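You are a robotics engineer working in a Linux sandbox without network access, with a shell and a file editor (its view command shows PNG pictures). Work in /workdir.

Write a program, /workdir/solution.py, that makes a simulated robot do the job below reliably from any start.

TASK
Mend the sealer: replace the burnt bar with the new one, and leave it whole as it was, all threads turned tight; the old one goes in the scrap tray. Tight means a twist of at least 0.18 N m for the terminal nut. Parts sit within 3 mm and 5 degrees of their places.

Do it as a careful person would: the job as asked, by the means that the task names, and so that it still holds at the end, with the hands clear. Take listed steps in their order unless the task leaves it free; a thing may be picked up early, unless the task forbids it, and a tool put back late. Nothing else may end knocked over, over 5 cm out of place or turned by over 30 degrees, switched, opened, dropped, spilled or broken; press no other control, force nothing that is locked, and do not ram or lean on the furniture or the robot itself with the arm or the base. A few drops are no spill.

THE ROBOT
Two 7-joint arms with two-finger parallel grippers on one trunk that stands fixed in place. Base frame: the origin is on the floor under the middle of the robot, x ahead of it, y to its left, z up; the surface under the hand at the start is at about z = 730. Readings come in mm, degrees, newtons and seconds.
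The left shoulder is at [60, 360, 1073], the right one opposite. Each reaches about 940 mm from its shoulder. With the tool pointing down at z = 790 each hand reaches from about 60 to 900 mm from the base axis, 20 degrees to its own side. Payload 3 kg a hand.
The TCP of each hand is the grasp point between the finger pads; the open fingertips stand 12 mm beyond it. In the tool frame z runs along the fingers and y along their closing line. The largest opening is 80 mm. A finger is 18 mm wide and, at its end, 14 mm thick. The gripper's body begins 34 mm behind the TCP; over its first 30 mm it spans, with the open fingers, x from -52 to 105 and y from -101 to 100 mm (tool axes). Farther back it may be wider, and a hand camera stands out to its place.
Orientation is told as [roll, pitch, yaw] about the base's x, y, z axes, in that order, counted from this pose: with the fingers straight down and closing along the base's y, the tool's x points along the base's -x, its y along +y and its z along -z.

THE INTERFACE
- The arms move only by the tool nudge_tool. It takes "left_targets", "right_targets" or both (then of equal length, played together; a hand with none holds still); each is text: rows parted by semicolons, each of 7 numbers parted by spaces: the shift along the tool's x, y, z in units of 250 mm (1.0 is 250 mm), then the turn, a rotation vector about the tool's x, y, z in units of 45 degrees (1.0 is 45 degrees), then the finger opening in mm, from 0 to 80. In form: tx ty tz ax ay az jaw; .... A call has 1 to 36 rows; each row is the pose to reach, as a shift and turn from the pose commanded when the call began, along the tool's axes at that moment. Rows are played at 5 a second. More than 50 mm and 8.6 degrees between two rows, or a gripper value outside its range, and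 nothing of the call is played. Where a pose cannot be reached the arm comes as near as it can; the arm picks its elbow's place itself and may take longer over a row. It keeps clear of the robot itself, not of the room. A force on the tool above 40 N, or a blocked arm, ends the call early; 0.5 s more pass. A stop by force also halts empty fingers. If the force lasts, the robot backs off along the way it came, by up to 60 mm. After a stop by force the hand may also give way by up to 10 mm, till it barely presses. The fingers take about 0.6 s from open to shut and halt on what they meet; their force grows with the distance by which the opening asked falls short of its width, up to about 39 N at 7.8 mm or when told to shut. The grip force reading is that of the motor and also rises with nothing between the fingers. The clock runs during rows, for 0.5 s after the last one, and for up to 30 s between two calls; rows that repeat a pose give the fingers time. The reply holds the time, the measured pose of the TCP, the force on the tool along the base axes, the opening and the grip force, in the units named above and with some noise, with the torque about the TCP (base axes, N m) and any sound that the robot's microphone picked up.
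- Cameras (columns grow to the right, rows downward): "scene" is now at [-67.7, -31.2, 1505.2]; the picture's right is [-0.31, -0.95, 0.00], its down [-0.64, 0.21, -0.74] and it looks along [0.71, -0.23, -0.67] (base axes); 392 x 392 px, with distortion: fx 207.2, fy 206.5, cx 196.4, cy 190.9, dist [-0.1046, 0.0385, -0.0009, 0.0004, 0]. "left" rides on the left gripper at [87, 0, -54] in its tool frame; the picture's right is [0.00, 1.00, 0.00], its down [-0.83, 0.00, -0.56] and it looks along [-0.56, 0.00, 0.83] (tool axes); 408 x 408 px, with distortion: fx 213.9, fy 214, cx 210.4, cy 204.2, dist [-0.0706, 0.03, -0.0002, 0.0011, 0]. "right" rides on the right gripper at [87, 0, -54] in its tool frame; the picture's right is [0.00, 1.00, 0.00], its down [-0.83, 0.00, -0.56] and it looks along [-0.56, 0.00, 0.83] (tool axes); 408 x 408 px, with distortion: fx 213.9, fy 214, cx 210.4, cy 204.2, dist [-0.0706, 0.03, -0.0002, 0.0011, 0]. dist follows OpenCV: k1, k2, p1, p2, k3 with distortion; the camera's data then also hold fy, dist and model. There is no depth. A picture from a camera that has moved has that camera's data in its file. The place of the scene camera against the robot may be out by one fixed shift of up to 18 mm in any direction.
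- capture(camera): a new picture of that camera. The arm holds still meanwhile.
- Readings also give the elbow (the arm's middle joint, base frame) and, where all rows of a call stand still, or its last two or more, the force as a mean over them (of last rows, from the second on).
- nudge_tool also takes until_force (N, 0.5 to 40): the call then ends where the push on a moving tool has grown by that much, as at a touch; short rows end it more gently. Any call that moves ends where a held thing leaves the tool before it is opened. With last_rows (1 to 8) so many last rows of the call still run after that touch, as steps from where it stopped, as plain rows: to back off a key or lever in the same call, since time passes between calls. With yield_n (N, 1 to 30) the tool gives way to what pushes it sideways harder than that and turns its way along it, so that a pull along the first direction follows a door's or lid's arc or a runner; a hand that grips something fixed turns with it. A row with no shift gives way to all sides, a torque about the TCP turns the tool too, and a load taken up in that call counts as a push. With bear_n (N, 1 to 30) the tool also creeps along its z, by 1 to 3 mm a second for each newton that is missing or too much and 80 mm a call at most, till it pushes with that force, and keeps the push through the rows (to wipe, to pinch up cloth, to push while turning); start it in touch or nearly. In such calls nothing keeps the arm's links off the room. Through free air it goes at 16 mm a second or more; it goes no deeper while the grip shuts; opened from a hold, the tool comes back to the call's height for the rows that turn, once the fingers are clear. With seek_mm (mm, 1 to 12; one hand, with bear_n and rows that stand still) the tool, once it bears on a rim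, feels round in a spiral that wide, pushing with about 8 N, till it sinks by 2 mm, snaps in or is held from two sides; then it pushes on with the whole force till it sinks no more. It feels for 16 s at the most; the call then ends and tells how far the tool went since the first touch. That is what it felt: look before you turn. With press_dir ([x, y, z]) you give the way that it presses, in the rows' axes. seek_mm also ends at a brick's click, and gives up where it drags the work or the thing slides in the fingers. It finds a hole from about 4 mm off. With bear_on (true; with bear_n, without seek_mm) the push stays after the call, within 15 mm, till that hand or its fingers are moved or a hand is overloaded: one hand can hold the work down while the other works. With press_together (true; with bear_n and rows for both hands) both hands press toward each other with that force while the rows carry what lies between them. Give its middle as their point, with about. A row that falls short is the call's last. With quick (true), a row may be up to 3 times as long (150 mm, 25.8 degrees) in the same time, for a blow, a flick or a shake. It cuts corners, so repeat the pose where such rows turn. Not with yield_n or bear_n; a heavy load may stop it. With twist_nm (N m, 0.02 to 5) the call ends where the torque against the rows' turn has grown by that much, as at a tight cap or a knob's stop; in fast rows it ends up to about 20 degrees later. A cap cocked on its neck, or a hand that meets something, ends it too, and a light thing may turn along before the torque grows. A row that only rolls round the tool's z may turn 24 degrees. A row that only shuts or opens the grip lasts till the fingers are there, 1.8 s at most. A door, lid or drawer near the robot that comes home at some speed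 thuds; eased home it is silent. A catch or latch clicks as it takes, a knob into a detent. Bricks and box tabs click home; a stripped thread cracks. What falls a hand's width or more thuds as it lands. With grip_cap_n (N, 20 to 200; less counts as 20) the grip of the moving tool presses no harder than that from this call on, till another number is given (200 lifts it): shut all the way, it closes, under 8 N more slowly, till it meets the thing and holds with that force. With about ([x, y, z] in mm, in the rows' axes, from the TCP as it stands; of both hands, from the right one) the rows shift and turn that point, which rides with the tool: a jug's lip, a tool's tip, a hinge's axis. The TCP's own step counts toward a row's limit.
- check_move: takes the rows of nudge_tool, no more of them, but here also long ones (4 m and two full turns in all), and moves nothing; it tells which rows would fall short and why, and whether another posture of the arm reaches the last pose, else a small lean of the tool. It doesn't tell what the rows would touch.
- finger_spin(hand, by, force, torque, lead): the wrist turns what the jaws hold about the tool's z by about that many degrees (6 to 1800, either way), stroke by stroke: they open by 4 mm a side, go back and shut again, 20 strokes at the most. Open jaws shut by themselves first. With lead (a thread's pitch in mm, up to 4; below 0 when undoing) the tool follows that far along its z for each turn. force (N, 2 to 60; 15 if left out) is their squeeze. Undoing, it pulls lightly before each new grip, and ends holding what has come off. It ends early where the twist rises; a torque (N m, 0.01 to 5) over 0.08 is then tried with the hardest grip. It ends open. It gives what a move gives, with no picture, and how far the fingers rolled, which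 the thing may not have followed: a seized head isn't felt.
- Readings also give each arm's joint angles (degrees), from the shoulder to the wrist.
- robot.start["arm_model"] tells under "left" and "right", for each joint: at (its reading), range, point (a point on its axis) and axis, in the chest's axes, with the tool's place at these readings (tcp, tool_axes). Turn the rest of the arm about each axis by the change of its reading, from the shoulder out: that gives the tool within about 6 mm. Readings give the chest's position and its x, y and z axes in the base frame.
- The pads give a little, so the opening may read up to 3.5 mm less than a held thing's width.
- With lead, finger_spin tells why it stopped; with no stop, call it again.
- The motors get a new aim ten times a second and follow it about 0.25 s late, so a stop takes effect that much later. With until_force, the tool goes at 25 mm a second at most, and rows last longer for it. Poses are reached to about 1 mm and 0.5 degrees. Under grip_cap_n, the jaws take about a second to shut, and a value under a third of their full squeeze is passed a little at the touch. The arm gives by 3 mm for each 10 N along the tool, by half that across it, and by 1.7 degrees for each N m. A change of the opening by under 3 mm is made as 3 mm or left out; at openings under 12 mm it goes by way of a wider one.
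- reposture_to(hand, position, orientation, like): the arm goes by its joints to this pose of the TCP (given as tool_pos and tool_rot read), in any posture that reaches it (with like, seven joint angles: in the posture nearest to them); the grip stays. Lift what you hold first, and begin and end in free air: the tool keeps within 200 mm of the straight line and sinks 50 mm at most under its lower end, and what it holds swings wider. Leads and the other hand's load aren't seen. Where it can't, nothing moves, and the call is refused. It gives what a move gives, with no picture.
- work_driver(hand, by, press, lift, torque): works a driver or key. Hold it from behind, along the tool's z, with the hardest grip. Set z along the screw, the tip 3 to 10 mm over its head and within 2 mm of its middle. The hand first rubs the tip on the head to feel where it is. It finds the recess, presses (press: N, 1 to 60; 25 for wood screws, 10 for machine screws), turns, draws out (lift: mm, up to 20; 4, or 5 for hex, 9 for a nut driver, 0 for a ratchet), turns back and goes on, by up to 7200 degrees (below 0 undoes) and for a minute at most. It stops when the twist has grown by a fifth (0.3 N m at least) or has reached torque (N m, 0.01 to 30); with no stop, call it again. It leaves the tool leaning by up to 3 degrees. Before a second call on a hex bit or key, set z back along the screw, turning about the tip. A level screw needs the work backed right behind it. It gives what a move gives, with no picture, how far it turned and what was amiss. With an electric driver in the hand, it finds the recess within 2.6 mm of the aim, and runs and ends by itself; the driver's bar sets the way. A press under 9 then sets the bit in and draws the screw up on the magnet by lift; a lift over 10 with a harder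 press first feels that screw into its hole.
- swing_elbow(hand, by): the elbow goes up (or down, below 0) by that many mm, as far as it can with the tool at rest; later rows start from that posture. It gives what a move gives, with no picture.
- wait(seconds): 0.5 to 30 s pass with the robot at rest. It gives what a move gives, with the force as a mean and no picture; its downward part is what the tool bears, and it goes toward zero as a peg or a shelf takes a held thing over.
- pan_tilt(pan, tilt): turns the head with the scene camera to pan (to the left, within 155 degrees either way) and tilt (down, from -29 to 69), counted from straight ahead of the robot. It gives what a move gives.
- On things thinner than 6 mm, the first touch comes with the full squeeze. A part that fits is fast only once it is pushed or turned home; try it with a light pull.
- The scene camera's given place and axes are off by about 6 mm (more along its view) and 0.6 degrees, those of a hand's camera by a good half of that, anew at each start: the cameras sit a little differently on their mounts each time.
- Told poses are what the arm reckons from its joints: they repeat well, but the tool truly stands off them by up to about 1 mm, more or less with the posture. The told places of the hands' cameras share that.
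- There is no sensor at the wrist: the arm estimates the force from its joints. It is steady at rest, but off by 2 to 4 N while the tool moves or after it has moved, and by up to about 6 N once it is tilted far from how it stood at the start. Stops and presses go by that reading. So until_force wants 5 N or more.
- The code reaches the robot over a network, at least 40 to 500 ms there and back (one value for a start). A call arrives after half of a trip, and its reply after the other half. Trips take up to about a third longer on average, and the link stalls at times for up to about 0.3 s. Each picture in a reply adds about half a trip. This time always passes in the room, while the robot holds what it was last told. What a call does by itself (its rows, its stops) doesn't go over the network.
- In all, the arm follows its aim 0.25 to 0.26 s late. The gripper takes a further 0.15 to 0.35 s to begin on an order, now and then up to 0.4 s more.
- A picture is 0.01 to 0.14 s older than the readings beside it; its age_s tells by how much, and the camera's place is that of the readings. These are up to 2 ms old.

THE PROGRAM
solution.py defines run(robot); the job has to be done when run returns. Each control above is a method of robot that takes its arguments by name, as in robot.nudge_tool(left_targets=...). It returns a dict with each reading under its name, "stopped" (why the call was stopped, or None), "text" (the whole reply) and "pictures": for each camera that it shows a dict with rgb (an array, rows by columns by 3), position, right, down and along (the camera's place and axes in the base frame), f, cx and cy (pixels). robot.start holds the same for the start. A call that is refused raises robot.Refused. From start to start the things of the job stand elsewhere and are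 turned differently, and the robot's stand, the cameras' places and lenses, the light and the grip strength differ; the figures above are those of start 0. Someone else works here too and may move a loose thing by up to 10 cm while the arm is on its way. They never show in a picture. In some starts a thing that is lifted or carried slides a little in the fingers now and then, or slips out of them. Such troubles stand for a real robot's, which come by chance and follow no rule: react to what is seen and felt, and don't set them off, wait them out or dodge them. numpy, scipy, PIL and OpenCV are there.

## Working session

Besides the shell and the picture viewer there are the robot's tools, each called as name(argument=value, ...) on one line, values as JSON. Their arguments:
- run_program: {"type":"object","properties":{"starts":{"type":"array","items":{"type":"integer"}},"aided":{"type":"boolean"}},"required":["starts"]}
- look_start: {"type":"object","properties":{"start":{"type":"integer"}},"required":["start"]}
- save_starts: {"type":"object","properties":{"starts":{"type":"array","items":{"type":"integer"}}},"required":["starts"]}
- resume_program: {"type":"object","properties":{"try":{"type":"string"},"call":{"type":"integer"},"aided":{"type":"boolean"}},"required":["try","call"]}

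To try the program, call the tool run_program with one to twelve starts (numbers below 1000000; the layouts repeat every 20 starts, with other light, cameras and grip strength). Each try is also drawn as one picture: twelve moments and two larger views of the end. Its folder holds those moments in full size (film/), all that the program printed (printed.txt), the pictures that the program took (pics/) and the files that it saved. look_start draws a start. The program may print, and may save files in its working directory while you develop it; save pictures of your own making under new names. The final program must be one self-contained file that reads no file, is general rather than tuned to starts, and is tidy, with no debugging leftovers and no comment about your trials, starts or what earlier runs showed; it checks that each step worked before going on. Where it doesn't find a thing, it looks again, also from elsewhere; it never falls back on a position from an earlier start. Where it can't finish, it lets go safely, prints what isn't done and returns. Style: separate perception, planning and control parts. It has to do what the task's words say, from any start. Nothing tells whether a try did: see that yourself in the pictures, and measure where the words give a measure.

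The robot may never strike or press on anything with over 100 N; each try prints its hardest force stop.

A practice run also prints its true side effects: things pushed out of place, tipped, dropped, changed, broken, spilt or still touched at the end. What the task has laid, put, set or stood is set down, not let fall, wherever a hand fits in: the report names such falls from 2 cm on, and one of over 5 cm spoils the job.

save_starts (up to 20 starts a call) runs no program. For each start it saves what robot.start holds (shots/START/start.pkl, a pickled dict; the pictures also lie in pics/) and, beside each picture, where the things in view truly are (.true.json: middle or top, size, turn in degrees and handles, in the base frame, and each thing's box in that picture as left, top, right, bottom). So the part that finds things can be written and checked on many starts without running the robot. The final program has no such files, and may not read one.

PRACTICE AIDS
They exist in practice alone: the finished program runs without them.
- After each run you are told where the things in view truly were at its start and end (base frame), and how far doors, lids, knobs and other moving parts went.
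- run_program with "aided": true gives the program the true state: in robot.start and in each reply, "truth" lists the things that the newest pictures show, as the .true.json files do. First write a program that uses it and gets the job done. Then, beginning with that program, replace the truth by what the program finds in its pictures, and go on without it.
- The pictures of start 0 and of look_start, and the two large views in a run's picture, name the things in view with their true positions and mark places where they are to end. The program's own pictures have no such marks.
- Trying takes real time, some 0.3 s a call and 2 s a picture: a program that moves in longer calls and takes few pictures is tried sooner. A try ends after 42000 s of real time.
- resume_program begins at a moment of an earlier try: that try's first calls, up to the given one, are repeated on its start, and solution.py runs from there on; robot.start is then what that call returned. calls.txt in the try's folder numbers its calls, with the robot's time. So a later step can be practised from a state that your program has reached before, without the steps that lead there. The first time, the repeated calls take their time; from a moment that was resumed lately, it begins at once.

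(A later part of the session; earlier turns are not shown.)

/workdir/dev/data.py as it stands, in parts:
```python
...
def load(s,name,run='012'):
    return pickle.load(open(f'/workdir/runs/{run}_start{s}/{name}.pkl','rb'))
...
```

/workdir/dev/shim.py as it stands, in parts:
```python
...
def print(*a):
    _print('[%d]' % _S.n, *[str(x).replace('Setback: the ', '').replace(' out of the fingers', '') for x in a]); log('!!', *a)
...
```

View /workdir/v/a.png

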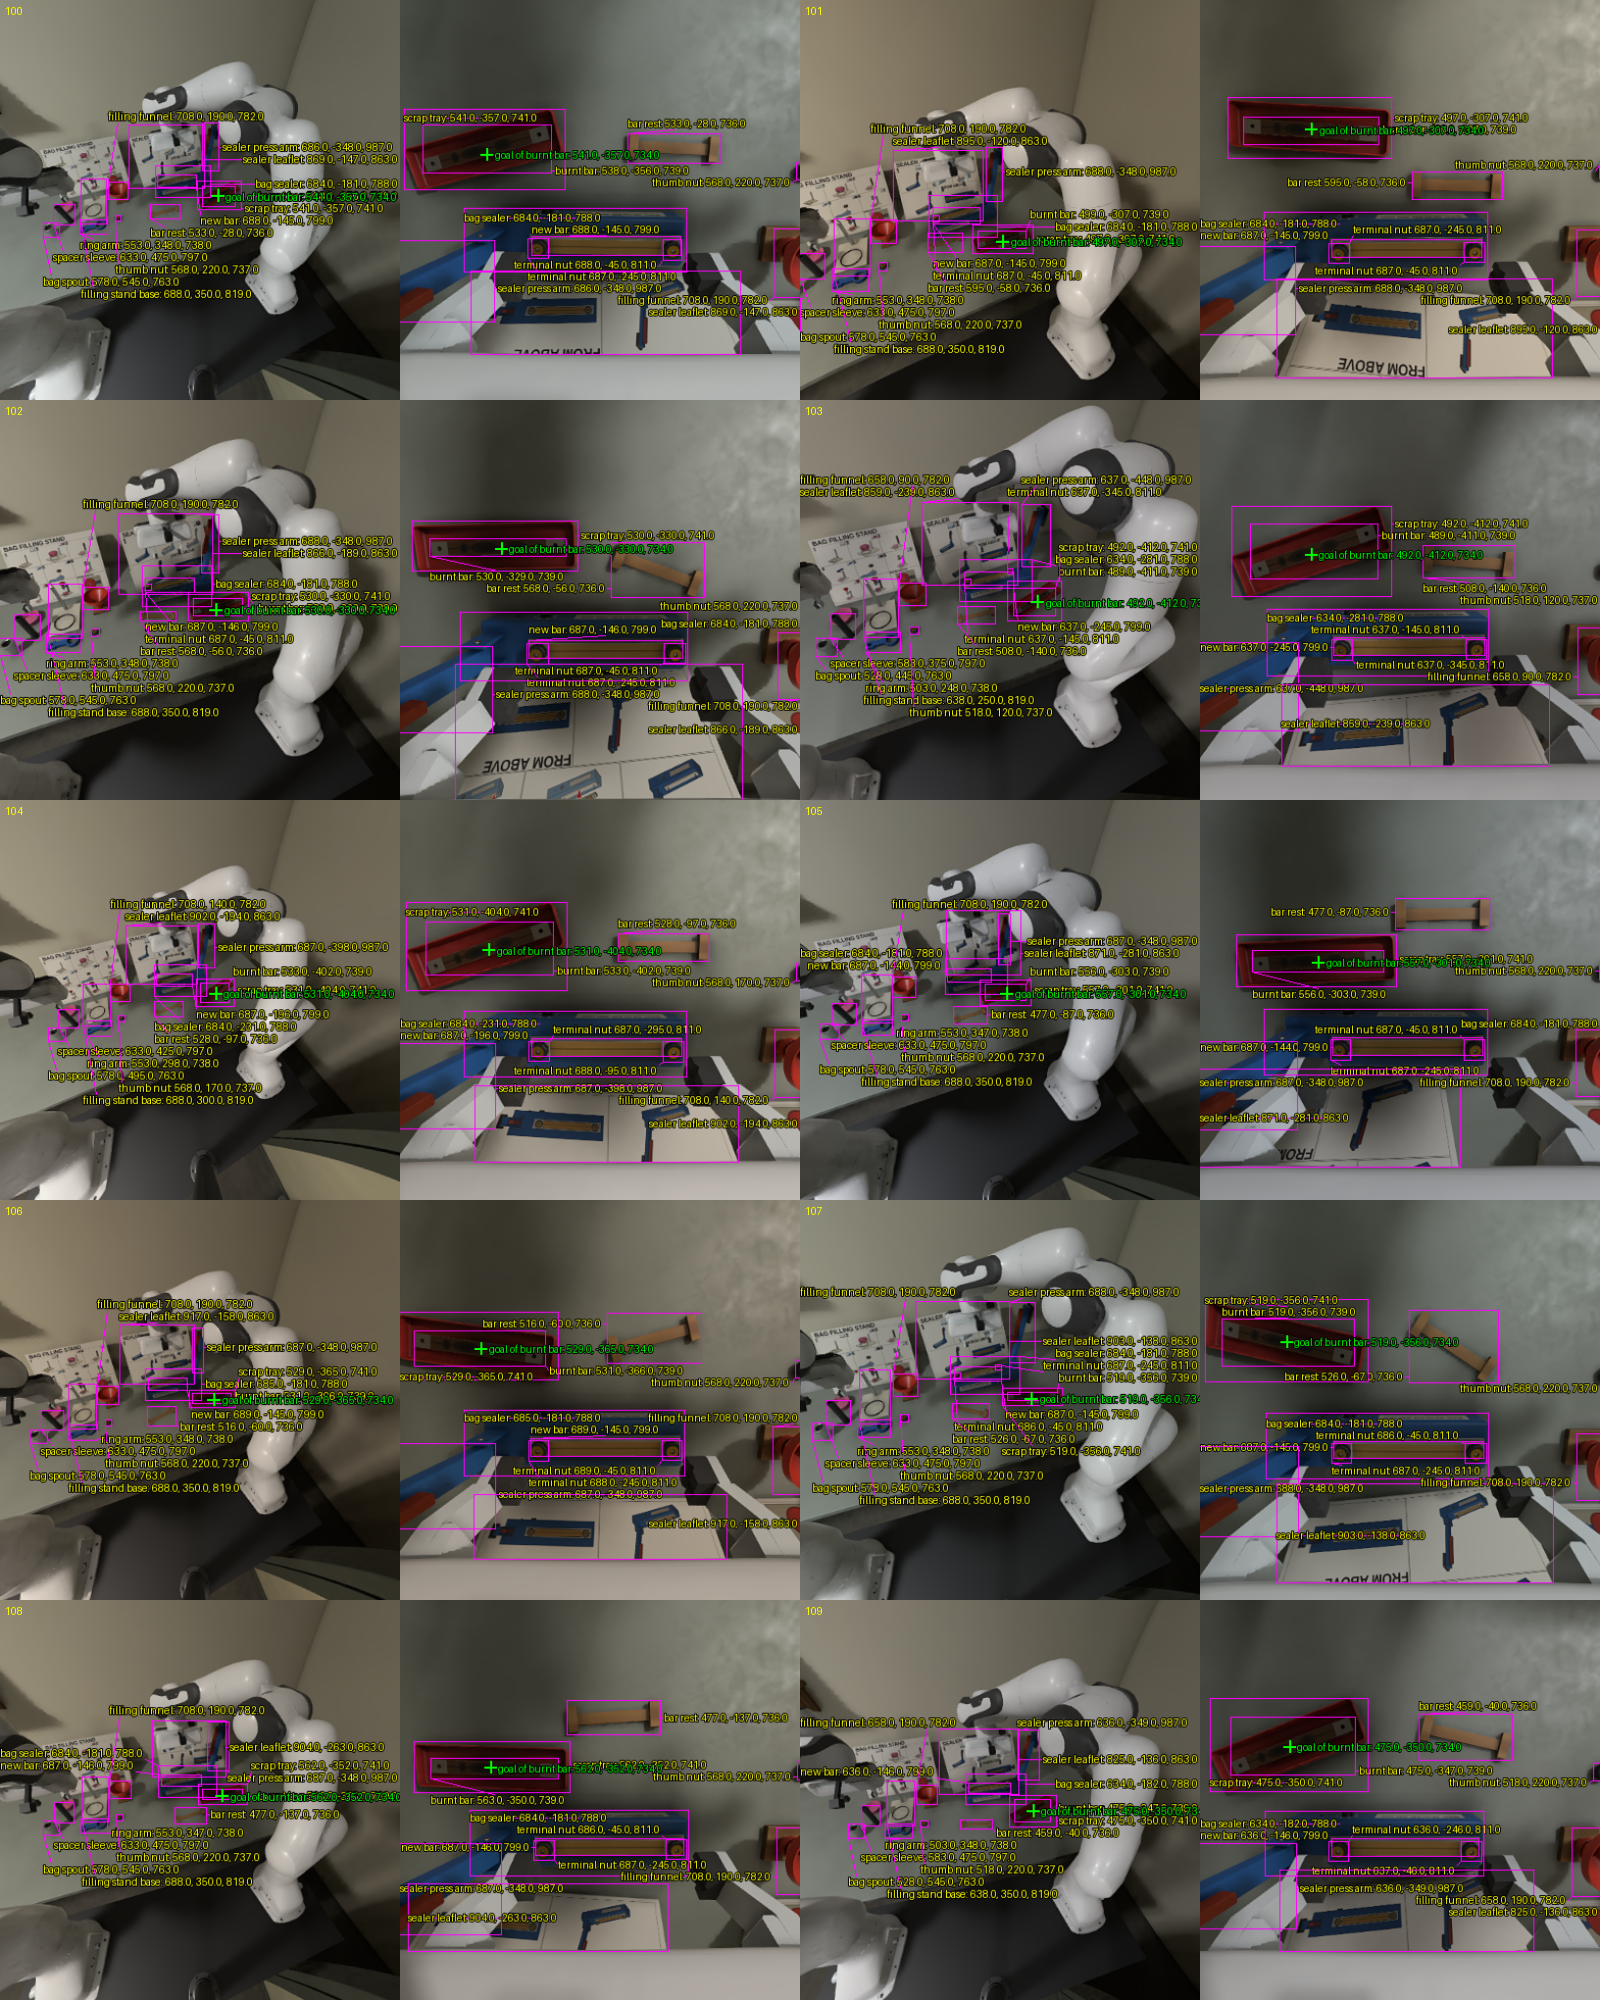

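run_program(starts=[110,111,112,113,114,115,116,117,118,119])

```text
start 110: the program ran to its end; ended at 1025 s after 443 calls; force stops 0; side effects: none; picture: runs/043_start110/film.png
truly, at the start (base frame, mm): new bar middle [547.0, -1.0, 747.0], turned -91.0 degrees; terminal nut middle [688.0, -45.0, 811.0], turned -90.0 degrees; terminal nut middle [688.0, -245.0, 811.0], turned -90.0 degrees; burnt bar middle [688.0, -145.0, 799.0], turned -90.0 degrees; sealer scrap top [497.0, -306.0, 734.0], turned -100.0 degrees; sealer press arm middle [688.0, -348.0, 987.0], turned to 100.0 degrees (shut 0.0, open 100.0); scrap tray middle [497.0, -306.0, 741.0], turned -100.0 degrees; bar rest middle [547.0, -1.0, 736.0], turned -91.0 degrees; thumb nut middle [568.0, 220.0, 737.0], turned -90.0 degrees; filling funnel middle [708.0, 190.0, 782.0], turned -90.0 degrees; funnel rest middle [708.0, 190.0, 745.0], turned -90.0 degrees; bag sealer middle [685.0, -181.0, 788.0], turned -90.0 degrees; ring arm middle [553.0, 348.0, 738.0], turned 0.0 degrees
truly, at the end (base frame, mm): new bar middle [688.0, -146.0, 799.0], turned -90.0 degrees; terminal nut middle [689.0, -45.0, 811.0], turned 10.0 degrees; terminal nut middle [688.0, -245.0, 811.0], turned 2.0 degrees; burnt bar middle [497.0, -306.0, 739.0], turned -100.0 degrees; sealer scrap top [497.0, -306.0, 734.0], turned -100.0 degrees; sealer press arm middle [687.0, -348.0, 987.0], turned to 100.0 degrees (shut 0.0, open 100.0); bag sealer middle [685.0, -181.0, 788.0], turned -90.0 degrees; sealer leaflet middle [855.0, -247.0, 863.0], turned -89.0 degrees; bar rest middle [547.0, -1.0, 736.0], turned -91.0 degrees; scrap tray middle [497.0, -306.0, 741.0], turned -100.0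 degrees; ring arm middle [553.0, 348.0, 738.0], turned 0.0 degrees; spacer sleeve middle [633.0, 475.0, 797.0], turned -90.0 degrees; thumb nut middle [568.0, 220.0, 737.0], turned -90.0 degrees; bag spout middle [578.0, 545.0, 763.0], turned -90.0 degrees; filling funnel middle [708.0, 190.0, 782.0], turned -90.0 degrees; filling stand base middle [688.0, 350.0, 819.0], turned -90.0 degrees
truly, parts that move: sealer press arm turns from 0 (shut) to 100 (open) degrees: 100 at the start, 100 to 100 on the way, 100 at the end
Setback: the inner nut is not where it was.
The sealer is mended.

start 111: the program ran to its end; ended at 1025 s after 459 calls; force stops 0; side effects: none; picture: runs/043_start111/film.png
truly, at the start (base frame, mm): new bar middle [529.0, -27.0, 747.0], turned -72.0 degrees; terminal nut middle [688.0, -45.0, 811.0], turned -90.0 degrees; terminal nut middle [688.0, -245.0, 811.0], turned -90.0 degrees; burnt bar middle [688.0, -145.0, 799.0], turned -90.0 degrees; sealer scrap top [556.0, -322.0, 734.0], turned -96.0 degrees; filling funnel middle [708.0, 190.0, 782.0], turned -90.0 degrees; sealer press arm middle [688.0, -348.0, 987.0], turned to 100.0 degrees (shut 0.0, open 100.0); thumb nut middle [568.0, 220.0, 737.0], turned -90.0 degrees; funnel rest middle [708.0, 190.0, 745.0], turned -90.0 degrees; bar rest middle [529.0, -27.0, 736.0], turned -72.0 degrees; scrap tray middle [556.0, -322.0, 741.0], turned -96.0 degrees; ring arm middle [553.0, 348.0, 738.0], turned 0.0 degrees; filling stand base middle [688.0, 350.0, 819.0], turned -90.0 degrees; bag sealer middle [685.0, -181.0, 788.0], turned -90.0 degrees; spacer sleeve middle [633.0, 475.0, 797.0], turned -90.0 degrees; filling stand leaflet middle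 [927.0, 350.0, 863.0], turned -90.0 degrees
truly, at the end (base frame, mm): new bar middle [687.0, -144.0, 799.0], turned -90.0 degrees; terminal nut middle [687.0, -45.0, 811.0], turned 12.0 degrees; terminal nut middle [688.0, -245.0, 811.0], turned 7.0 degrees; burnt bar middle [554.0, -321.0, 739.0], turned -96.0 degrees; sealer scrap top [551.0, -321.0, 734.0], turned -96.0 degrees; sealer press arm middle [688.0, -347.0, 987.0], turned to 100.0 degrees (shut 0.0, open 100.0); bag sealer middle [684.0, -181.0, 788.0], turned -90.0 degrees; bar rest middle [529.0, -27.0, 736.0], turned -72.0 degrees; sealer leaflet middle [854.0, -258.0, 863.0], turned -89.0 degrees; scrap tray middle [551.0, -321.0, 741.0], turned -96.0 degrees; ring arm middle [553.0, 348.0, 738.0], turned 0.0 degrees; spacer sleeve middle [633.0, 475.0, 797.0], turned -90.0 degrees; thumb nut middle [568.0, 220.0, 737.0], turned -90.0 degrees; bag spout middle [578.0, 545.0, 763.0], turned -90.0 degrees; filling funnel middle [708.0, 190.0, 782.0], turned -90.0 degrees; filling stand base middle [688.0, 350.0, 819.0], turned -90.0 degrees
truly, parts that move: sealer press arm turns from 0 (shut) to 100 (open) degrees: 100 at the start, 100 to 100 on the way, 100 at the end
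Setback: the new bar slipped out of the fingers.
The sealer is mended.

start 112: the program ran to its end; ended at 1060 s after 455 calls; force stops 0; side effects: none; picture: runs/043_start112/film.png
truly, at the start (base frame, mm): new bar middle [458.0, -85.0, 747.0], turned -80.0 degrees; terminal nut middle [638.0, -95.0, 811.0], turned -90.0 degrees; terminal nut middle [638.0, -295.0, 811.0], turned -90.0 degrees; burnt bar middle [638.0, -195.0, 799.0], turned -90.0 degrees; sealer scrap top [486.0, -381.0, 734.0], turned -86.0 degrees; sealer press arm middle [638.0, -398.0, 987.0], turned to 100.0 degrees (shut 0.0, open 100.0); scrap tray middle [486.0, -381.0, 741.0], turned -86.0 degrees; bag sealer middle [635.0, -231.0, 788.0], turned -90.0 degrees; bar rest middle [458.0, -85.0, 736.0], turned -80.0 degrees; thumb nut middle [518.0, 170.0, 737.0], turned -90.0 degrees; filling funnel middle [658.0, 140.0, 782.0], turned -90.0 degrees
truly, at the end (base frame, mm): new bar middle [638.0, -196.0, 799.0], turned -90.0 degrees; terminal nut middle [638.0, -96.0, 811.0], turned 15.0 degrees; terminal nut middle [637.0, -296.0, 811.0], turned 23.0 degrees; burnt bar middle [483.0, -380.0, 739.0], turned -86.0 degrees; sealer scrap top [486.0, -381.0, 734.0], turned -86.0 degrees; sealer press arm middle [636.0, -398.0, 987.0], turned to 100.0 degrees (shut 0.0, open 100.0); bag sealer middle [634.0, -232.0, 788.0], turned -90.0 degrees; sealer leaflet middle [800.0, -152.0, 863.0], turned -92.0 degrees; bar rest middle [458.0, -85.0, 736.0], turned -80.0 degrees; spacer sleeve middle [583.0, 425.0, 797.0], turned -90.0 degrees; scrap tray middle [486.0, -381.0, 741.0], turned -86.0 degrees; ring arm middle [503.0, 298.0, 738.0], turned 0.0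 degrees; bag spout middle [528.0, 495.0, 763.0], turned -90.0 degrees; thumb nut middle [518.0, 170.0, 737.0], turned -90.0 degrees; filling stand base middle [638.0, 300.0, 819.0], turned -90.0 degrees; filling funnel middle [658.0, 140.0, 782.0], turned -90.0 degrees
truly, parts that move: sealer press arm turns from 0 (shut) to 100 (open) degrees: 100 at the start, 100 to 100 on the way, 100 at the end
The sealer is mended.

start 113: the program ran to its end; ended at 918 s after 453 calls; force stops 0; side effects: none; picture: runs/043_start113/film.png
truly, at the start (base frame, mm): new bar middle [467.0, -150.0, 747.0], turned -99.0 degrees; terminal nut middle [688.0, -45.0, 811.0], turned -90.0 degrees; terminal nut middle [688.0, -245.0, 811.0], turned -90.0 degrees; burnt bar middle [688.0, -145.0, 799.0], turned -90.0 degrees; sealer scrap top [564.0, -293.0, 734.0], turned -93.0 degrees; sealer press arm middle [688.0, -348.0, 987.0], turned to 100.0 degrees (shut 0.0, open 100.0); scrap tray middle [564.0, -293.0, 741.0], turned -93.0 degrees; filling funnel middle [708.0, 190.0, 782.0], turned -90.0 degrees; bar rest middle [467.0, -150.0, 736.0], turned -99.0 degrees; thumb nut middle [568.0, 220.0, 737.0], turned -90.0 degrees; bag sealer middle [685.0, -181.0, 788.0], turned -90.0 degrees; funnel rest middle [708.0, 190.0, 745.0], turned -90.0 degrees; ring arm middle [553.0, 347.0, 738.0], turned 0.0 degrees; filling stand base middle [688.0, 350.0, 819.0], turned -90.0 degrees
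truly, at the end (base frame, mm): new bar middle [686.0, -145.0, 799.0], turned -90.0 degrees; terminal nut middle [686.0, -45.0, 811.0], turned 3.0 degrees; terminal nut middle [686.0, -245.0, 811.0], turned -1.0 degrees; burnt bar middle [558.0, -292.0, 739.0], turned -93.0 degrees; sealer scrap top [558.0, -292.0, 734.0], turned -93.0 degrees; sealer press arm middle [686.0, -348.0, 987.0], turned to 100.0 degrees (shut 0.0, open 100.0); bag sealer middle [683.0, -181.0, 788.0], turned -90.0 degrees; sealer leaflet middle [866.0, -168.0, 863.0], turned -91.0 degrees; bar rest middle [467.0, -150.0, 736.0], turned -99.0 degrees; scrap tray middle [558.0, -292.0, 741.0], turned -93.0 degrees; ring arm middle [553.0, 347.0, 738.0], turned 0.0 degrees; spacer sleeve middle [633.0, 475.0, 797.0], turned -90.0 degrees; thumb nut middle [568.0, 220.0, 737.0], turned -90.0 degrees; bag spout middle [578.0, 545.0, 763.0], turned -90.0 degrees; filling funnel middle [708.0, 190.0, 782.0], turned -90.0 degrees; filling stand base middle [688.0, 350.0, 819.0], turned -90.0 degrees
truly, parts that move: sealer press arm turns from 0 (shut) to 100 (open) degrees: 100 at the start, 100 to 100 on the way, 100 at the end
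The sealer is mended.

start 114: the program ran to its end; ended at 968 s after 461 calls; force stops 0; side effects: none; picture: runs/043_start114/film.png
truly, at the start (base frame, mm): new bar middle [511.0, -2.0, 747.0], turned -94.0 degrees; terminal nut middle [638.0, -45.0, 811.0], turned -90.0 degrees; terminal nut middle [638.0, -245.0, 811.0], turned -90.0 degrees; burnt bar middle [638.0, -145.0, 799.0], turned -90.0 degrees; sealer scrap top [494.0, -301.0, 734.0], turned -87.0 degrees; sealer press arm middle [638.0, -348.0, 987.0], turned to 100.0 degrees (shut 0.0, open 100.0); scrap tray middle [494.0, -301.0, 741.0], turned -87.0 degrees; bar rest middle [511.0, -2.0, 736.0], turned -94.0 degrees; bag sealer middle [635.0, -181.0, 788.0], turned -90.0 degrees; thumb nut middle [518.0, 220.0, 737.0], turned -90.0 degrees; filling funnel middle [658.0, 190.0, 782.0], turned -90.0 degrees; funnel rest middle [658.0, 190.0, 745.0], turned -90.0 degrees
truly, at the end (base frame, mm): new bar middle [637.0, -146.0, 799.0], turned -90.0 degrees; terminal nut middle [637.0, -45.0, 811.0], turned 12.0 degrees; terminal nut middle [637.0, -245.0, 811.0], turned 3.0 degrees; burnt bar middle [496.0, -299.0, 739.0], turned -87.0 degrees; sealer scrap top [494.0, -301.0, 734.0], turned -87.0 degrees; sealer press arm middle [637.0, -348.0, 987.0], turned to 100.0 degrees (shut 0.0, open 100.0); bag sealer middle [634.0, -181.0, 788.0], turned -90.0 degrees; sealer leaflet middle [803.0, -193.0, 863.0], turned -90.0 degrees; bar rest middle [511.0, -2.0, 736.0], turned -94.0 degrees; scrap tray middle [494.0, -301.0, 741.0], turned -87.0 degrees; ring arm middle [503.0, 348.0, 738.0], turned 0.0 degrees; spacer sleeve middle [583.0, 475.0, 797.0],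 turned -90.0 degrees; thumb nut middle [518.0, 220.0, 737.0], turned -90.0 degrees; bag spout middle [528.0, 545.0, 763.0], turned -90.0 degrees; filling funnel middle [658.0, 190.0, 782.0], turned -90.0 degrees; filling stand base middle [638.0, 350.0, 819.0], turned -90.0 degrees
truly, parts that move: sealer press arm turns from 0 (shut) to 100 (open) degrees: 100 at the start, 100 to 100 on the way, 100 at the end
The sealer is mended.

start 115: the program ran to its end; ended at 1047 s after 533 calls; force stops 0; side effects: none; picture: runs/043_start115/film.png
truly, at the start (base frame, mm): new bar middle [520.0, -55.0, 747.0], turned -78.0 degrees; terminal nut middle [688.0, -45.0, 811.0], turned -90.0 degrees; terminal nut middle [688.0, -245.0, 811.0], turned -90.0 degrees; burnt bar middle [688.0, -145.0, 799.0], turned -90.0 degrees; sealer scrap top [558.0, -359.0, 734.0], turned -82.0 degrees; sealer press arm middle [688.0, -348.0, 987.0], turned to 100.0 degrees (shut 0.0, open 100.0); scrap tray middle [558.0, -359.0, 741.0], turned -82.0 degrees; bar rest middle [520.0, -55.0, 736.0], turned -78.0 degrees; thumb nut middle [568.0, 220.0, 737.0], turned -90.0 degrees; filling funnel middle [708.0, 190.0, 782.0], turned -90.0 degrees; funnel rest middle [708.0, 190.0, 745.0], turned -90.0 degrees; ring arm middle [553.0, 348.0, 738.0], turned 0.0 degrees; bag sealer middle [685.0, -181.0, 788.0], turned -90.0 degrees; filling stand base middle [688.0, 350.0, 819.0], turned -90.0 degrees
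truly, at the end (base frame, mm): new bar middle [688.0, -146.0, 799.0], turned -90.0 degrees; terminal nut middle [688.0, -46.0, 811.0], turned 26.0 degrees; terminal nut middle [687.0, -246.0, 811.0], turned 2.0 degrees; burnt bar middle [556.0, -356.0, 739.0], turned -82.0 degrees; sealer scrap top [554.0, -360.0, 734.0], turned -82.0 degrees; sealer press arm middle [687.0, -348.0, 987.0], turned to 100.0 degrees (shut 0.0, open 100.0); bag sealer middle [684.0, -182.0, 788.0], turned -90.0 degrees; bar rest middle [520.0, -55.0, 736.0], turned -78.0 degrees; sealer leaflet middle [883.0, -231.0, 863.0], turned -80.0 degrees; scrap tray middle [554.0, -360.0, 741.0], turned -82.0 degrees; ring arm middle [553.0, 348.0, 738.0], turned 0.0 degrees; spacer sleeve middle [633.0, 475.0, 797.0], turned -90.0 degrees; thumb nut middle [568.0, 220.0, 737.0], turned -90.0 degrees; bag spout middle [578.0, 545.0, 763.0], turned -90.0 degrees; filling funnel middle [708.0, 190.0, 782.0], turned -90.0 degrees; filling stand base middle [688.0, 350.0, 819.0], turned -90.0 degrees
truly, parts that move: sealer press arm turns from 0 (shut) to 100 (open) degrees: 100 at the start, 100 to 100 on the way, 100 at the end
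Setback: the inner nut is not where it was.
Setback: the inner nut slipped out of the fingers.
The sealer is mended.

start 116: the program ran to its end; ended at 1032 s after 466 calls; force stops 0; side effects: none; picture: runs/043_start116/film.png
truly, at the start (base frame, mm): new bar middle [544.0, -33.0, 747.0], turned -82.0 degrees; terminal nut middle [688.0, -45.0, 811.0], turned -90.0 degrees; terminal nut middle [688.0, -245.0, 811.0], turned -90.0 degrees; burnt bar middle [688.0, -145.0, 799.0], turned -90.0 degrees; sealer scrap top [510.0, -326.0, 734.0], turned -79.0 degrees; sealer press arm middle [688.0, -348.0, 987.0], turned to 100.0 degrees (shut 0.0, open 100.0); scrap tray middle [510.0, -326.0, 741.0], turned -79.0 degrees; bar rest middle [544.0, -33.0, 736.0], turned -82.0 degrees; thumb nut middle [568.0, 220.0, 737.0], turned -90.0 degrees; filling funnel middle [708.0, 190.0, 782.0], turned -90.0 degrees; bag sealer middle [685.0, -181.0, 788.0], turned -90.0 degrees; funnel rest middle [708.0, 190.0, 745.0], turned -90.0 degrees; ring arm middle [553.0, 348.0, 738.0], turned 0.0 degrees; filling stand base middle [688.0, 350.0, 819.0], turned -90.0 degrees
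truly, at the end (base frame, mm): new bar middle [688.0, -146.0, 799.0], turned -90.0 degrees; terminal nut middle [688.0, -45.0, 811.0], turned 2.0 degrees; terminal nut middle [688.0, -245.0, 811.0], turned -2.0 degrees; burnt bar middle [511.0, -323.0, 739.0], turned -79.0 degrees; sealer scrap top [510.0, -326.0, 734.0], turned -79.0 degrees; sealer press arm middle [688.0, -348.0, 987.0], turned to 100.0 degrees (shut 0.0, open 100.0); bag sealer middle [685.0, -181.0, 788.0], turned -90.0 degrees; bar rest middle [545.0, -33.0, 736.0], turned -82.0 degrees; sealer leaflet middle [863.0, -189.0, 863.0], turned -84.0 degrees; scrap tray middle [510.0, -326.0, 741.0], turned -79.0 degrees; ring arm middle [553.0, 348.0, 738.0], turned 0.0 degrees; spacer sleeve middle [633.0, 475.0, 797.0], turned -90.0 degrees; thumb nut middle [568.0, 220.0, 737.0], turned -90.0 degrees; bag spout middle [578.0, 545.0, 763.0], turned -90.0 degrees; filling funnel middle [708.0, 190.0, 782.0], turned -90.0 degrees; filling stand base middle [688.0, 350.0, 819.0], turned -90.0 degrees
truly, parts that move: sealer press arm turns from 0 (shut) to 100 (open) degrees: 100 at the start, 100 to 100 on the way, 100 at the end
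The sealer is mended.

start 117: the program ran to its end; ended at 958 s after 480 calls; force stops 0; side effects: none; picture: runs/043_start117/film.png
truly, at the start (base frame, mm): new bar middle [541.0, -56.0, 747.0], turned -89.0 degrees; terminal nut middle [688.0, -95.0, 811.0], turned -90.0 degrees; terminal nut middle [688.0, -295.0, 811.0], turned -90.0 degrees; burnt bar middle [688.0, -195.0, 799.0], turned -90.0 degrees; sealer scrap top [517.0, -352.0, 734.0], turned -80.0 degrees; sealer press arm middle [688.0, -398.0, 987.0], turned to 100.0 degrees (shut 0.0, open 100.0); scrap tray middle [517.0, -352.0, 741.0], turned -80.0 degrees; bar rest middle [541.0, -56.0, 736.0], turned -89.0 degrees; thumb nut middle [568.0, 170.0, 737.0], turned -90.0 degrees; filling funnel middle [708.0, 140.0, 782.0], turned -90.0 degrees; funnel rest middle [708.0, 140.0, 745.0], turned -90.0 degrees; bag sealer middle [685.0, -231.0, 788.0], turned -90.0 degrees; ring arm middle [553.0, 298.0, 738.0], turned 0.0 degrees; filling stand base middle [688.0, 300.0, 819.0], turned -90.0 degrees
truly, at the end (base frame, mm): new bar middle [687.0, -195.0, 799.0], turned -90.0 degrees; terminal nut middle [687.0, -95.0, 811.0], turned 14.0 degrees; terminal nut middle [686.0, -295.0, 811.0], turned 49.0 degrees; burnt bar middle [517.0, -351.0, 739.0], turned -80.0 degrees; sealer scrap top [517.0, -352.0, 734.0], turned -80.0 degrees; sealer press arm middle [686.0, -398.0, 987.0], turned to 100.0 degrees (shut 0.0, open 100.0); bag sealer middle [683.0, -231.0, 788.0], turned -90.0 degrees; bar rest middle [541.0, -56.0, 736.0], turned -89.0 degrees; sealer leaflet middle [875.0, -282.0, 863.0], turned -100.0 degrees; scrap tray middle [517.0, -352.0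, 741.0], turned -80.0 degrees; spacer sleeve middle [633.0, 425.0, 797.0], turned -90.0 degrees; ring arm middle [553.0, 298.0, 738.0], turned 0.0 degrees; bag spout middle [578.0, 495.0, 763.0], turned -90.0 degrees; thumb nut middle [568.0, 170.0, 737.0], turned -90.0 degrees; filling funnel middle [708.0, 140.0, 782.0], turned -90.0 degrees; filling stand base middle [688.0, 300.0, 819.0], turned -90.0 degrees
truly, parts that move: sealer press arm turns from 0 (shut) to 100 (open) degrees: 100 at the start, 100 to 100 on the way, 100 at the end
The sealer is mended.

start 118: the program ran to its end; ended at 982 s after 411 calls; force stops 0; side effects: none; picture: runs/043_start118/film.png
truly, at the start (base frame, mm): new bar middle [549.0, -29.0, 747.0], turned -96.0 degrees; terminal nut middle [688.0, -45.0, 811.0], turned -90.0 degrees; terminal nut middle [688.0, -245.0, 811.0], turned -90.0 degrees; burnt bar middle [688.0, -145.0, 799.0], turned -90.0 degrees; sealer scrap top [523.0, -336.0, 734.0], turned -99.0 degrees; filling funnel middle [708.0, 190.0, 782.0], turned -90.0 degrees; sealer press arm middle [688.0, -348.0, 987.0], turned to 100.0 degrees (shut 0.0, open 100.0); funnel rest middle [708.0, 190.0, 745.0], turned -90.0 degrees; thumb nut middle [568.0, 220.0, 737.0], turned -90.0 degrees; bar rest middle [549.0, -29.0, 736.0], turned -96.0 degrees; filling stand base middle [688.0, 350.0, 819.0], turned -90.0 degrees; scrap tray middle [523.0, -336.0, 741.0], turned -99.0 degrees; ring arm middle [553.0, 348.0, 738.0], turned 0.0 degrees; bag sealer middle [685.0, -181.0, 788.0], turned -90.0 degrees; sealer leaflet middle [886.0, -158.0, 863.0], turned -95.0 degrees; spacer sleeve middle [633.0, 475.0, 797.0], turned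 -90.0 degrees
truly, at the end (base frame, mm): new bar middle [688.0, -145.0, 799.0], turned -90.0 degrees; terminal nut middle [688.0, -45.0, 811.0], turned 13.0 degrees; terminal nut middle [687.0, -245.0, 811.0], turned 1.0 degrees; burnt bar middle [525.0, -336.0, 739.0], turned -100.0 degrees; sealer scrap top [523.0, -336.0, 734.0], turned -99.0 degrees; sealer press arm middle [687.0, -347.0, 987.0], turned to 100.0 degrees (shut 0.0, open 100.0); bag sealer middle [684.0, -181.0, 788.0], turned -90.0 degrees; bar rest middle [549.0, -29.0, 736.0], turned -96.0 degrees; sealer leaflet middle [886.0, -158.0, 863.0], turned -95.0 degrees; scrap tray middle [523.0, -336.0, 741.0], turned -99.0 degrees; ring arm middle [553.0, 348.0, 738.0], turned 0.0 degrees; spacer sleeve middle [633.0, 475.0, 797.0], turned -90.0 degrees; thumb nut middle [568.0, 220.0, 737.0], turned -90.0 degrees; bag spout middle [578.0, 545.0, 763.0], turned -90.0 degrees; filling funnel middle [708.0, 190.0, 782.0], turned -90.0 degrees; filling stand base middle [688.0, 350.0, 819.0], turned -90.0 degrees
truly, parts that move: sealer press arm turns from 0 (shut) to 100 (open) degrees: 100 at the start, 100 to 100 on the way, 100 at the end
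The sealer is mended.

start 119: the program ran to its end; ended at 1100 s after 474 calls; force stops 0; side effects: none; picture: runs/043_start119/film.png
truly, at the start (base frame, mm): new bar middle [467.0, -121.0, 747.0], turned -102.0 degrees; terminal nut middle [688.0, -45.0, 811.0], turned -90.0 degrees; terminal nut middle [688.0, -245.0, 811.0], turned -90.0 degrees; burnt bar middle [688.0, -145.0, 799.0], turned -90.0 degrees; sealer scrap top [574.0, -285.0, 734.0], turned -87.0 degrees; sealer press arm middle [688.0, -348.0, 987.0], turned to 100.0 degrees (shut 0.0, open 100.0); filling funnel middle [708.0, 190.0, 782.0], turned -90.0 degrees; scrap tray middle [574.0, -285.0, 741.0], turned -87.0 degrees; bar rest middle [467.0, -121.0, 736.0], turned -102.0 degrees; funnel rest middle [708.0, 190.0, 745.0], turned -90.0 degrees; thumb nut middle [568.0, 220.0, 737.0], turned -90.0 degrees; bag sealer middle [685.0, -181.0, 788.0], turned -90.0 degrees; filling stand base middle [688.0, 350.0, 819.0], turned -90.0 degrees; ring arm middle [553.0, 347.0, 738.0], turned 0.0 degrees; spacer sleeve middle [633.0, 475.0, 797.0], turned -90.0 degrees; filling stand leaflet middle [927.0, 350.0, 863.0], turned -90.0 degrees
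truly, at the end (base frame, mm): new bar middle [688.0, -144.0, 799.0], turned -90.0 degrees; terminal nut middle [687.0, -45.0, 811.0], turned -19.0 degrees; terminal nut middle [687.0, -245.0, 811.0], turned 7.0 degrees; burnt bar middle [572.0, -274.0, 739.0], turned -86.0 degrees; sealer scrap top [571.0, -285.0, 734.0], turned -86.0 degrees; sealer press arm middle [687.0, -348.0, 987.0], turned to 100.0 degrees (shut 0.0, open 100.0); bag sealer middle [684.0, -181.0, 788.0], turned -90.0 degrees; scrap tray middle [571.0, -285.0, 741.0], turned -86.0 degrees; bar rest middle [467.0, -121.0, 736.0], turned -102.0 degrees; sealer leaflet middle [880.0, -211.0, 863.0], turned -98.0 degrees; ring arm middle [553.0, 347.0, 738.0], turned 0.0 degrees; spacer sleeve middle [633.0, 475.0, 797.0], turned -90.0 degrees; thumb nut middle [568.0, 220.0, 737.0], turned -90.0 degrees; bag spout middle [578.0, 545.0, 763.0], turned -90.0 degrees; filling funnel middle [708.0, 190.0, 782.0], turned -90.0 degrees; filling stand base middle [688.0, 350.0, 819.0], turned -90.0 degrees
truly, parts that move: sealer press arm turns from 0 (shut) to 100 (open) degrees: 100 at the start, 100 to 100 on the way, 100 at the end
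Setback: the outer nut slipped out of the fingers.
The sealer is mended.
```

```bash
cd /workdir && ls runs/043_start110/pics | head -4; ls runs/043_start110/pics | wc -l; python3 - <<'E'
from PIL import Image, ImageDraw
import glob
ims=[]
for s in range(110,120):
    f=sorted(glob.glob(f'/workdir/runs/043_start{s}/pics/*right.png'))[-1]
    im=Image.open(f).convert('RGB').crop((0,60,408,330)).resize((612,405),Image.LANCZOS)
    ImageDraw.Draw(im).text((5,5),f'{s} {f.split("/")[-1]}',fill='yellow'); ims.append(im)
W=Image.new('RGB',(612*3,405*4))
for i,t in enumerate(ims): W.paste(t,((i%3)*612,(i//3)*405))
W.save('/workdir/v/a.png')
E
```

```text
000_left.json
000_left.png
000_right.json
000_right.png
162
```

View /workdir/v/a.png

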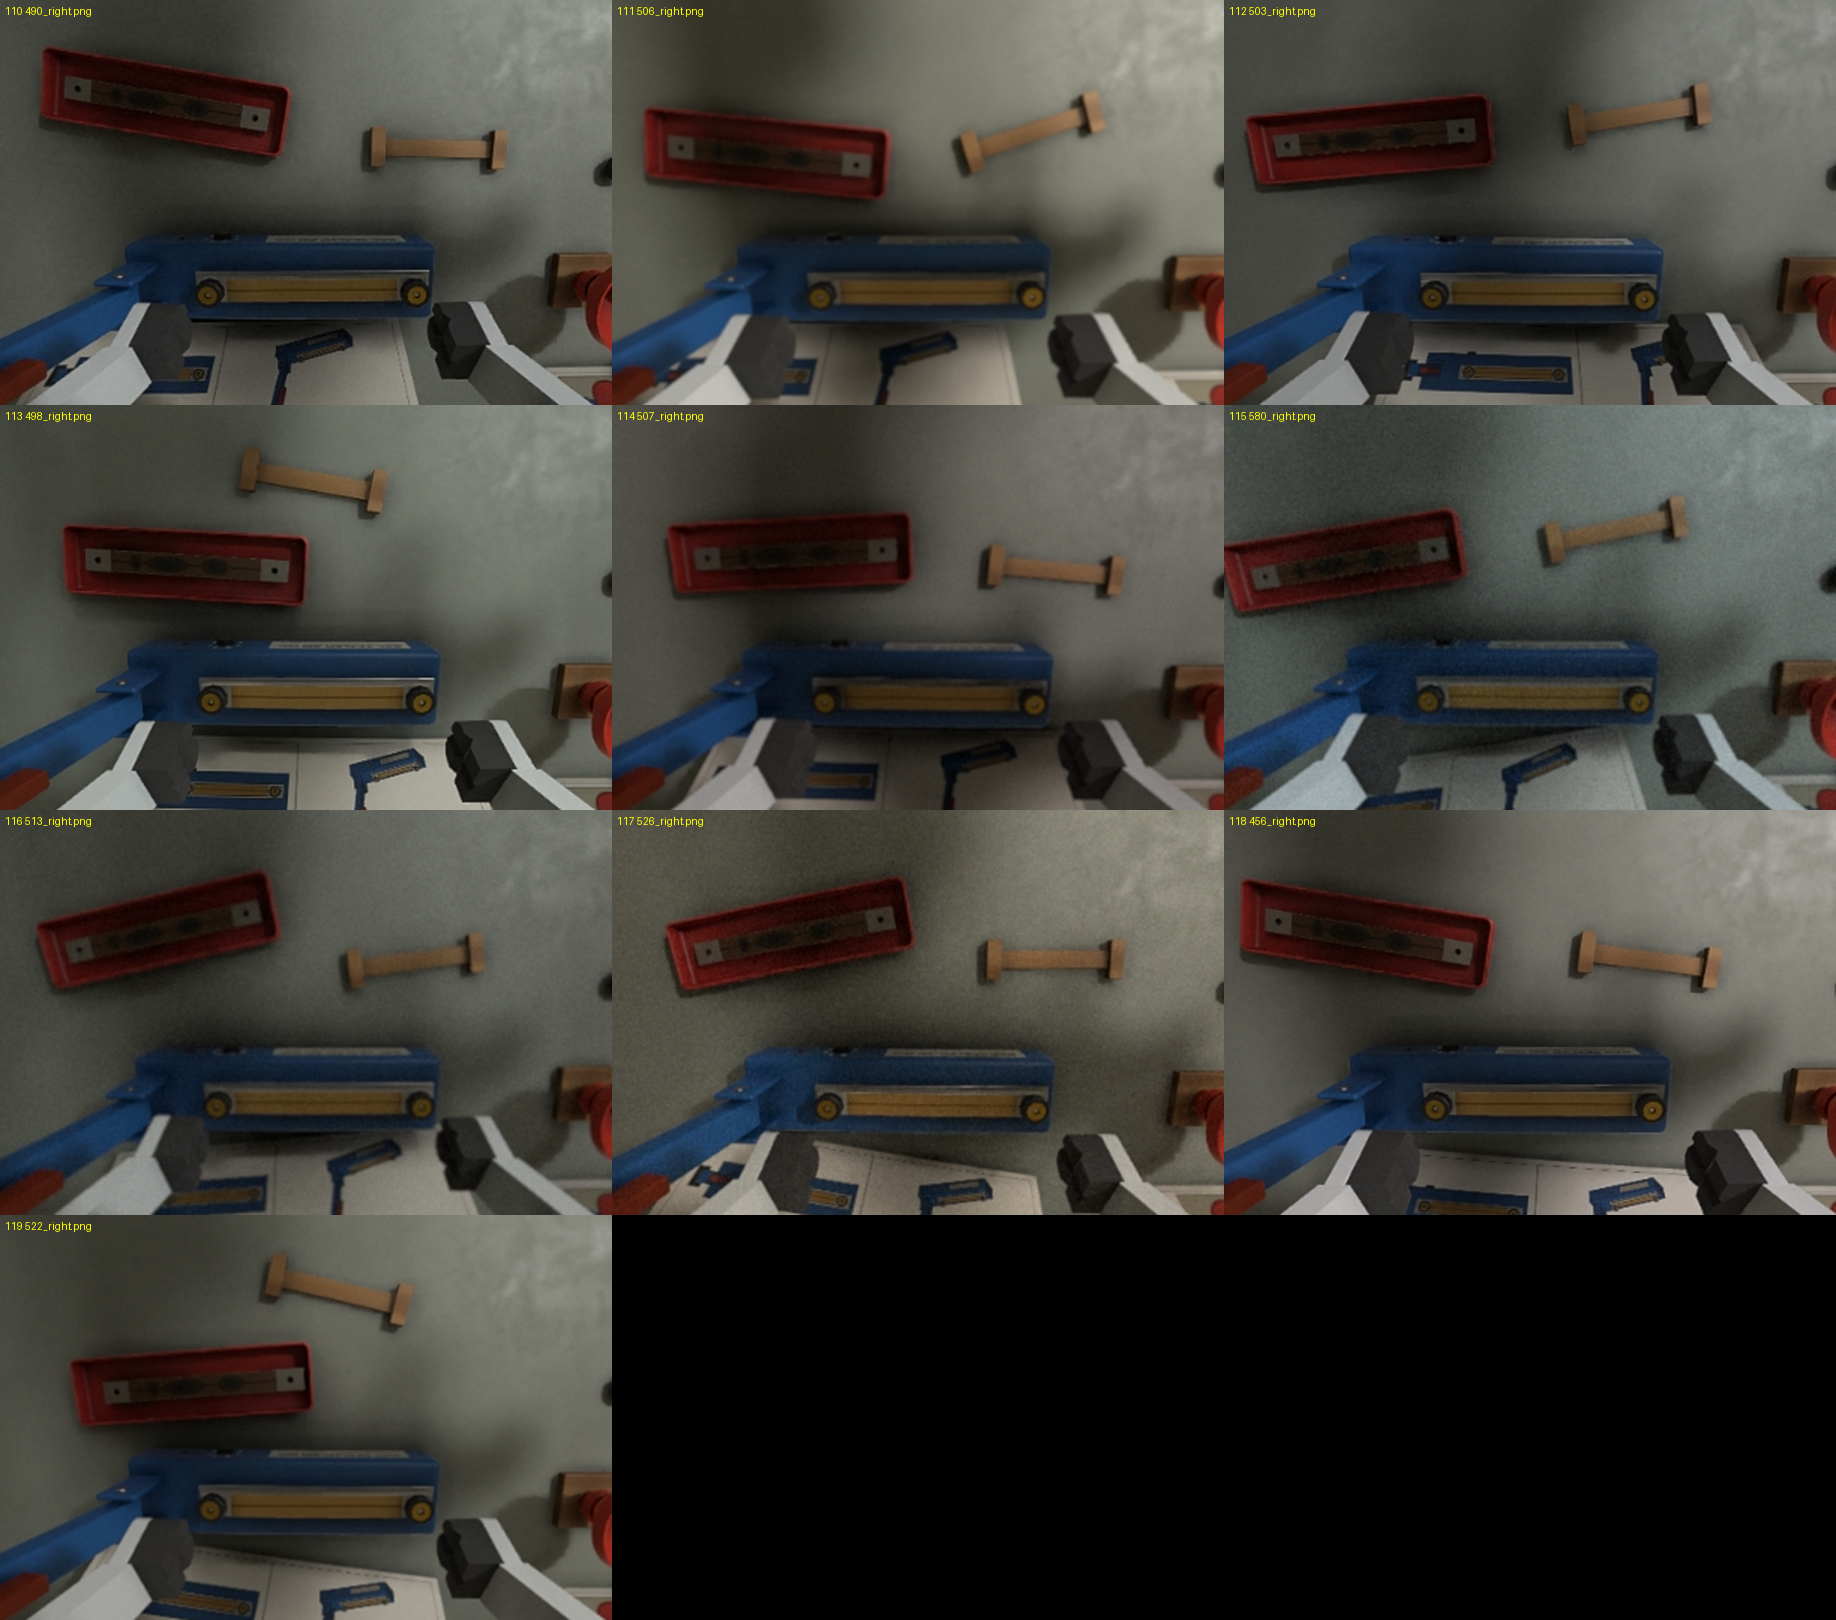

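```bash
cd /workdir && cmp solution.py dev/final_a.py && echo same && python3 - <<'E'
from PIL import Image, ImageDraw
import glob, json
fs=sorted(glob.glob('/workdir/runs/043_start110/pics/*right.png'))
for i,f in enumerate(fs):
    j=json.load(open(f[:-4]+'.json'))
    print(i,f.split('/')[-1][:3],[round(x) for x in j['position']],end=' | ')
E
```

```text
same
0 000 [388, -418, 1054] | 1 004 [409, -171, 1082] | 2 007 [597, -151, 952] | 3 009 [601, -46, 907] | 4 012 [686, -245, 917] | 5 014 [686, -133, 906] | 6 023 [688, -130, 877] | 7 026 [614, -2, 877] | 8 028 [674, -47, 917] | 9 031 [666, -162, 877] | 10 034 [443, -276, 1088] | 11 036 [443, -36, 1088] | 12 039 [563, -144, 1105] | 13 043 [635, -177, 882] | 14 045 [708, -161, 882] | 15 073 [635, -177, 882] | 16 075 [707, -162, 882] | 17 088 [645, 30, 881] | 18 091 [645, -120, 882] | 19 109 [645, -119, 882] | 20 111 [646, 29, 882] | 21 127 [681, -34, 909] | 22 129 [689, -256, 909] | 23 140 [388, -434, 876] | 24 146 [442, -274, 1088] | 25 149 [442, -34, 1087] | 26 151 [562, -145, 1105] | 27 153 [681, -34, 909] | 28 155 [688, -256, 909] | 29 159 [517, -111, 872] | 30 162 [573, -112, 871] | 31 169 [541, -86, 820] | 32 171 [683, -231, 891] | 33 178 [684, -230, 877] | 34 186 [660, -256, 923] | 35 188 [717, -256, 922] | 36 190 [680, -34, 910] | 37 192 [688, -256, 909] | 38 198 [416, 50, 828] | 39 200 [416, -99, 828] | 40 202 [374, -25, 829] | 41 209 [601, -45, 894] | 42 225 [644, -120, 882] | 43 227 [645, 29, 882] | 44 241 [645, 29, 882] | 45 243 [644, -119, 882] | 46 251 [645, 29, 882] | 47 253 [645, -119, 882] | 48 313 [644, -120, 882] | 49 316 [646, 30, 882] | 50 319 [681, -34, 909] | 51 321 [687, -255, 910] | 52 326 [416, -30, 828] | 53 328 [416, -179, 829] | 54 330 [373, -105, 829] | 55 334 [442, -274, 1088] | 56 336 [444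, -34, 1088] | 57 339 [563, -145, 1105] | 58 344 [370, -4, 828] | 59 346 [370, -152, 828] | 60 348 [326, -78, 828] | 61 350 [681, -34, 908] | 62 352 [687, -255, 909] | 63 357 [371, -4, 829] | 64 360 [369, -152, 828] | 65 362 [327, -78, 829] | 66 370 [636, -177, 895] | 67 378 [636, -176, 881] | 68 380 [708, -161, 881] | 69 395 [706, -161, 882] | 70 397 [636, -177, 882] | 71 409 [707, -161, 882] | 72 411 [636, -178, 883] | 73 480 [637, -175, 882] | 74 482 [708, -160, 882] | 75 486 [442, -274, 1087] | 76 488 [443, -34, 1088] | 77 490 [564, -145, 1104] | 
```

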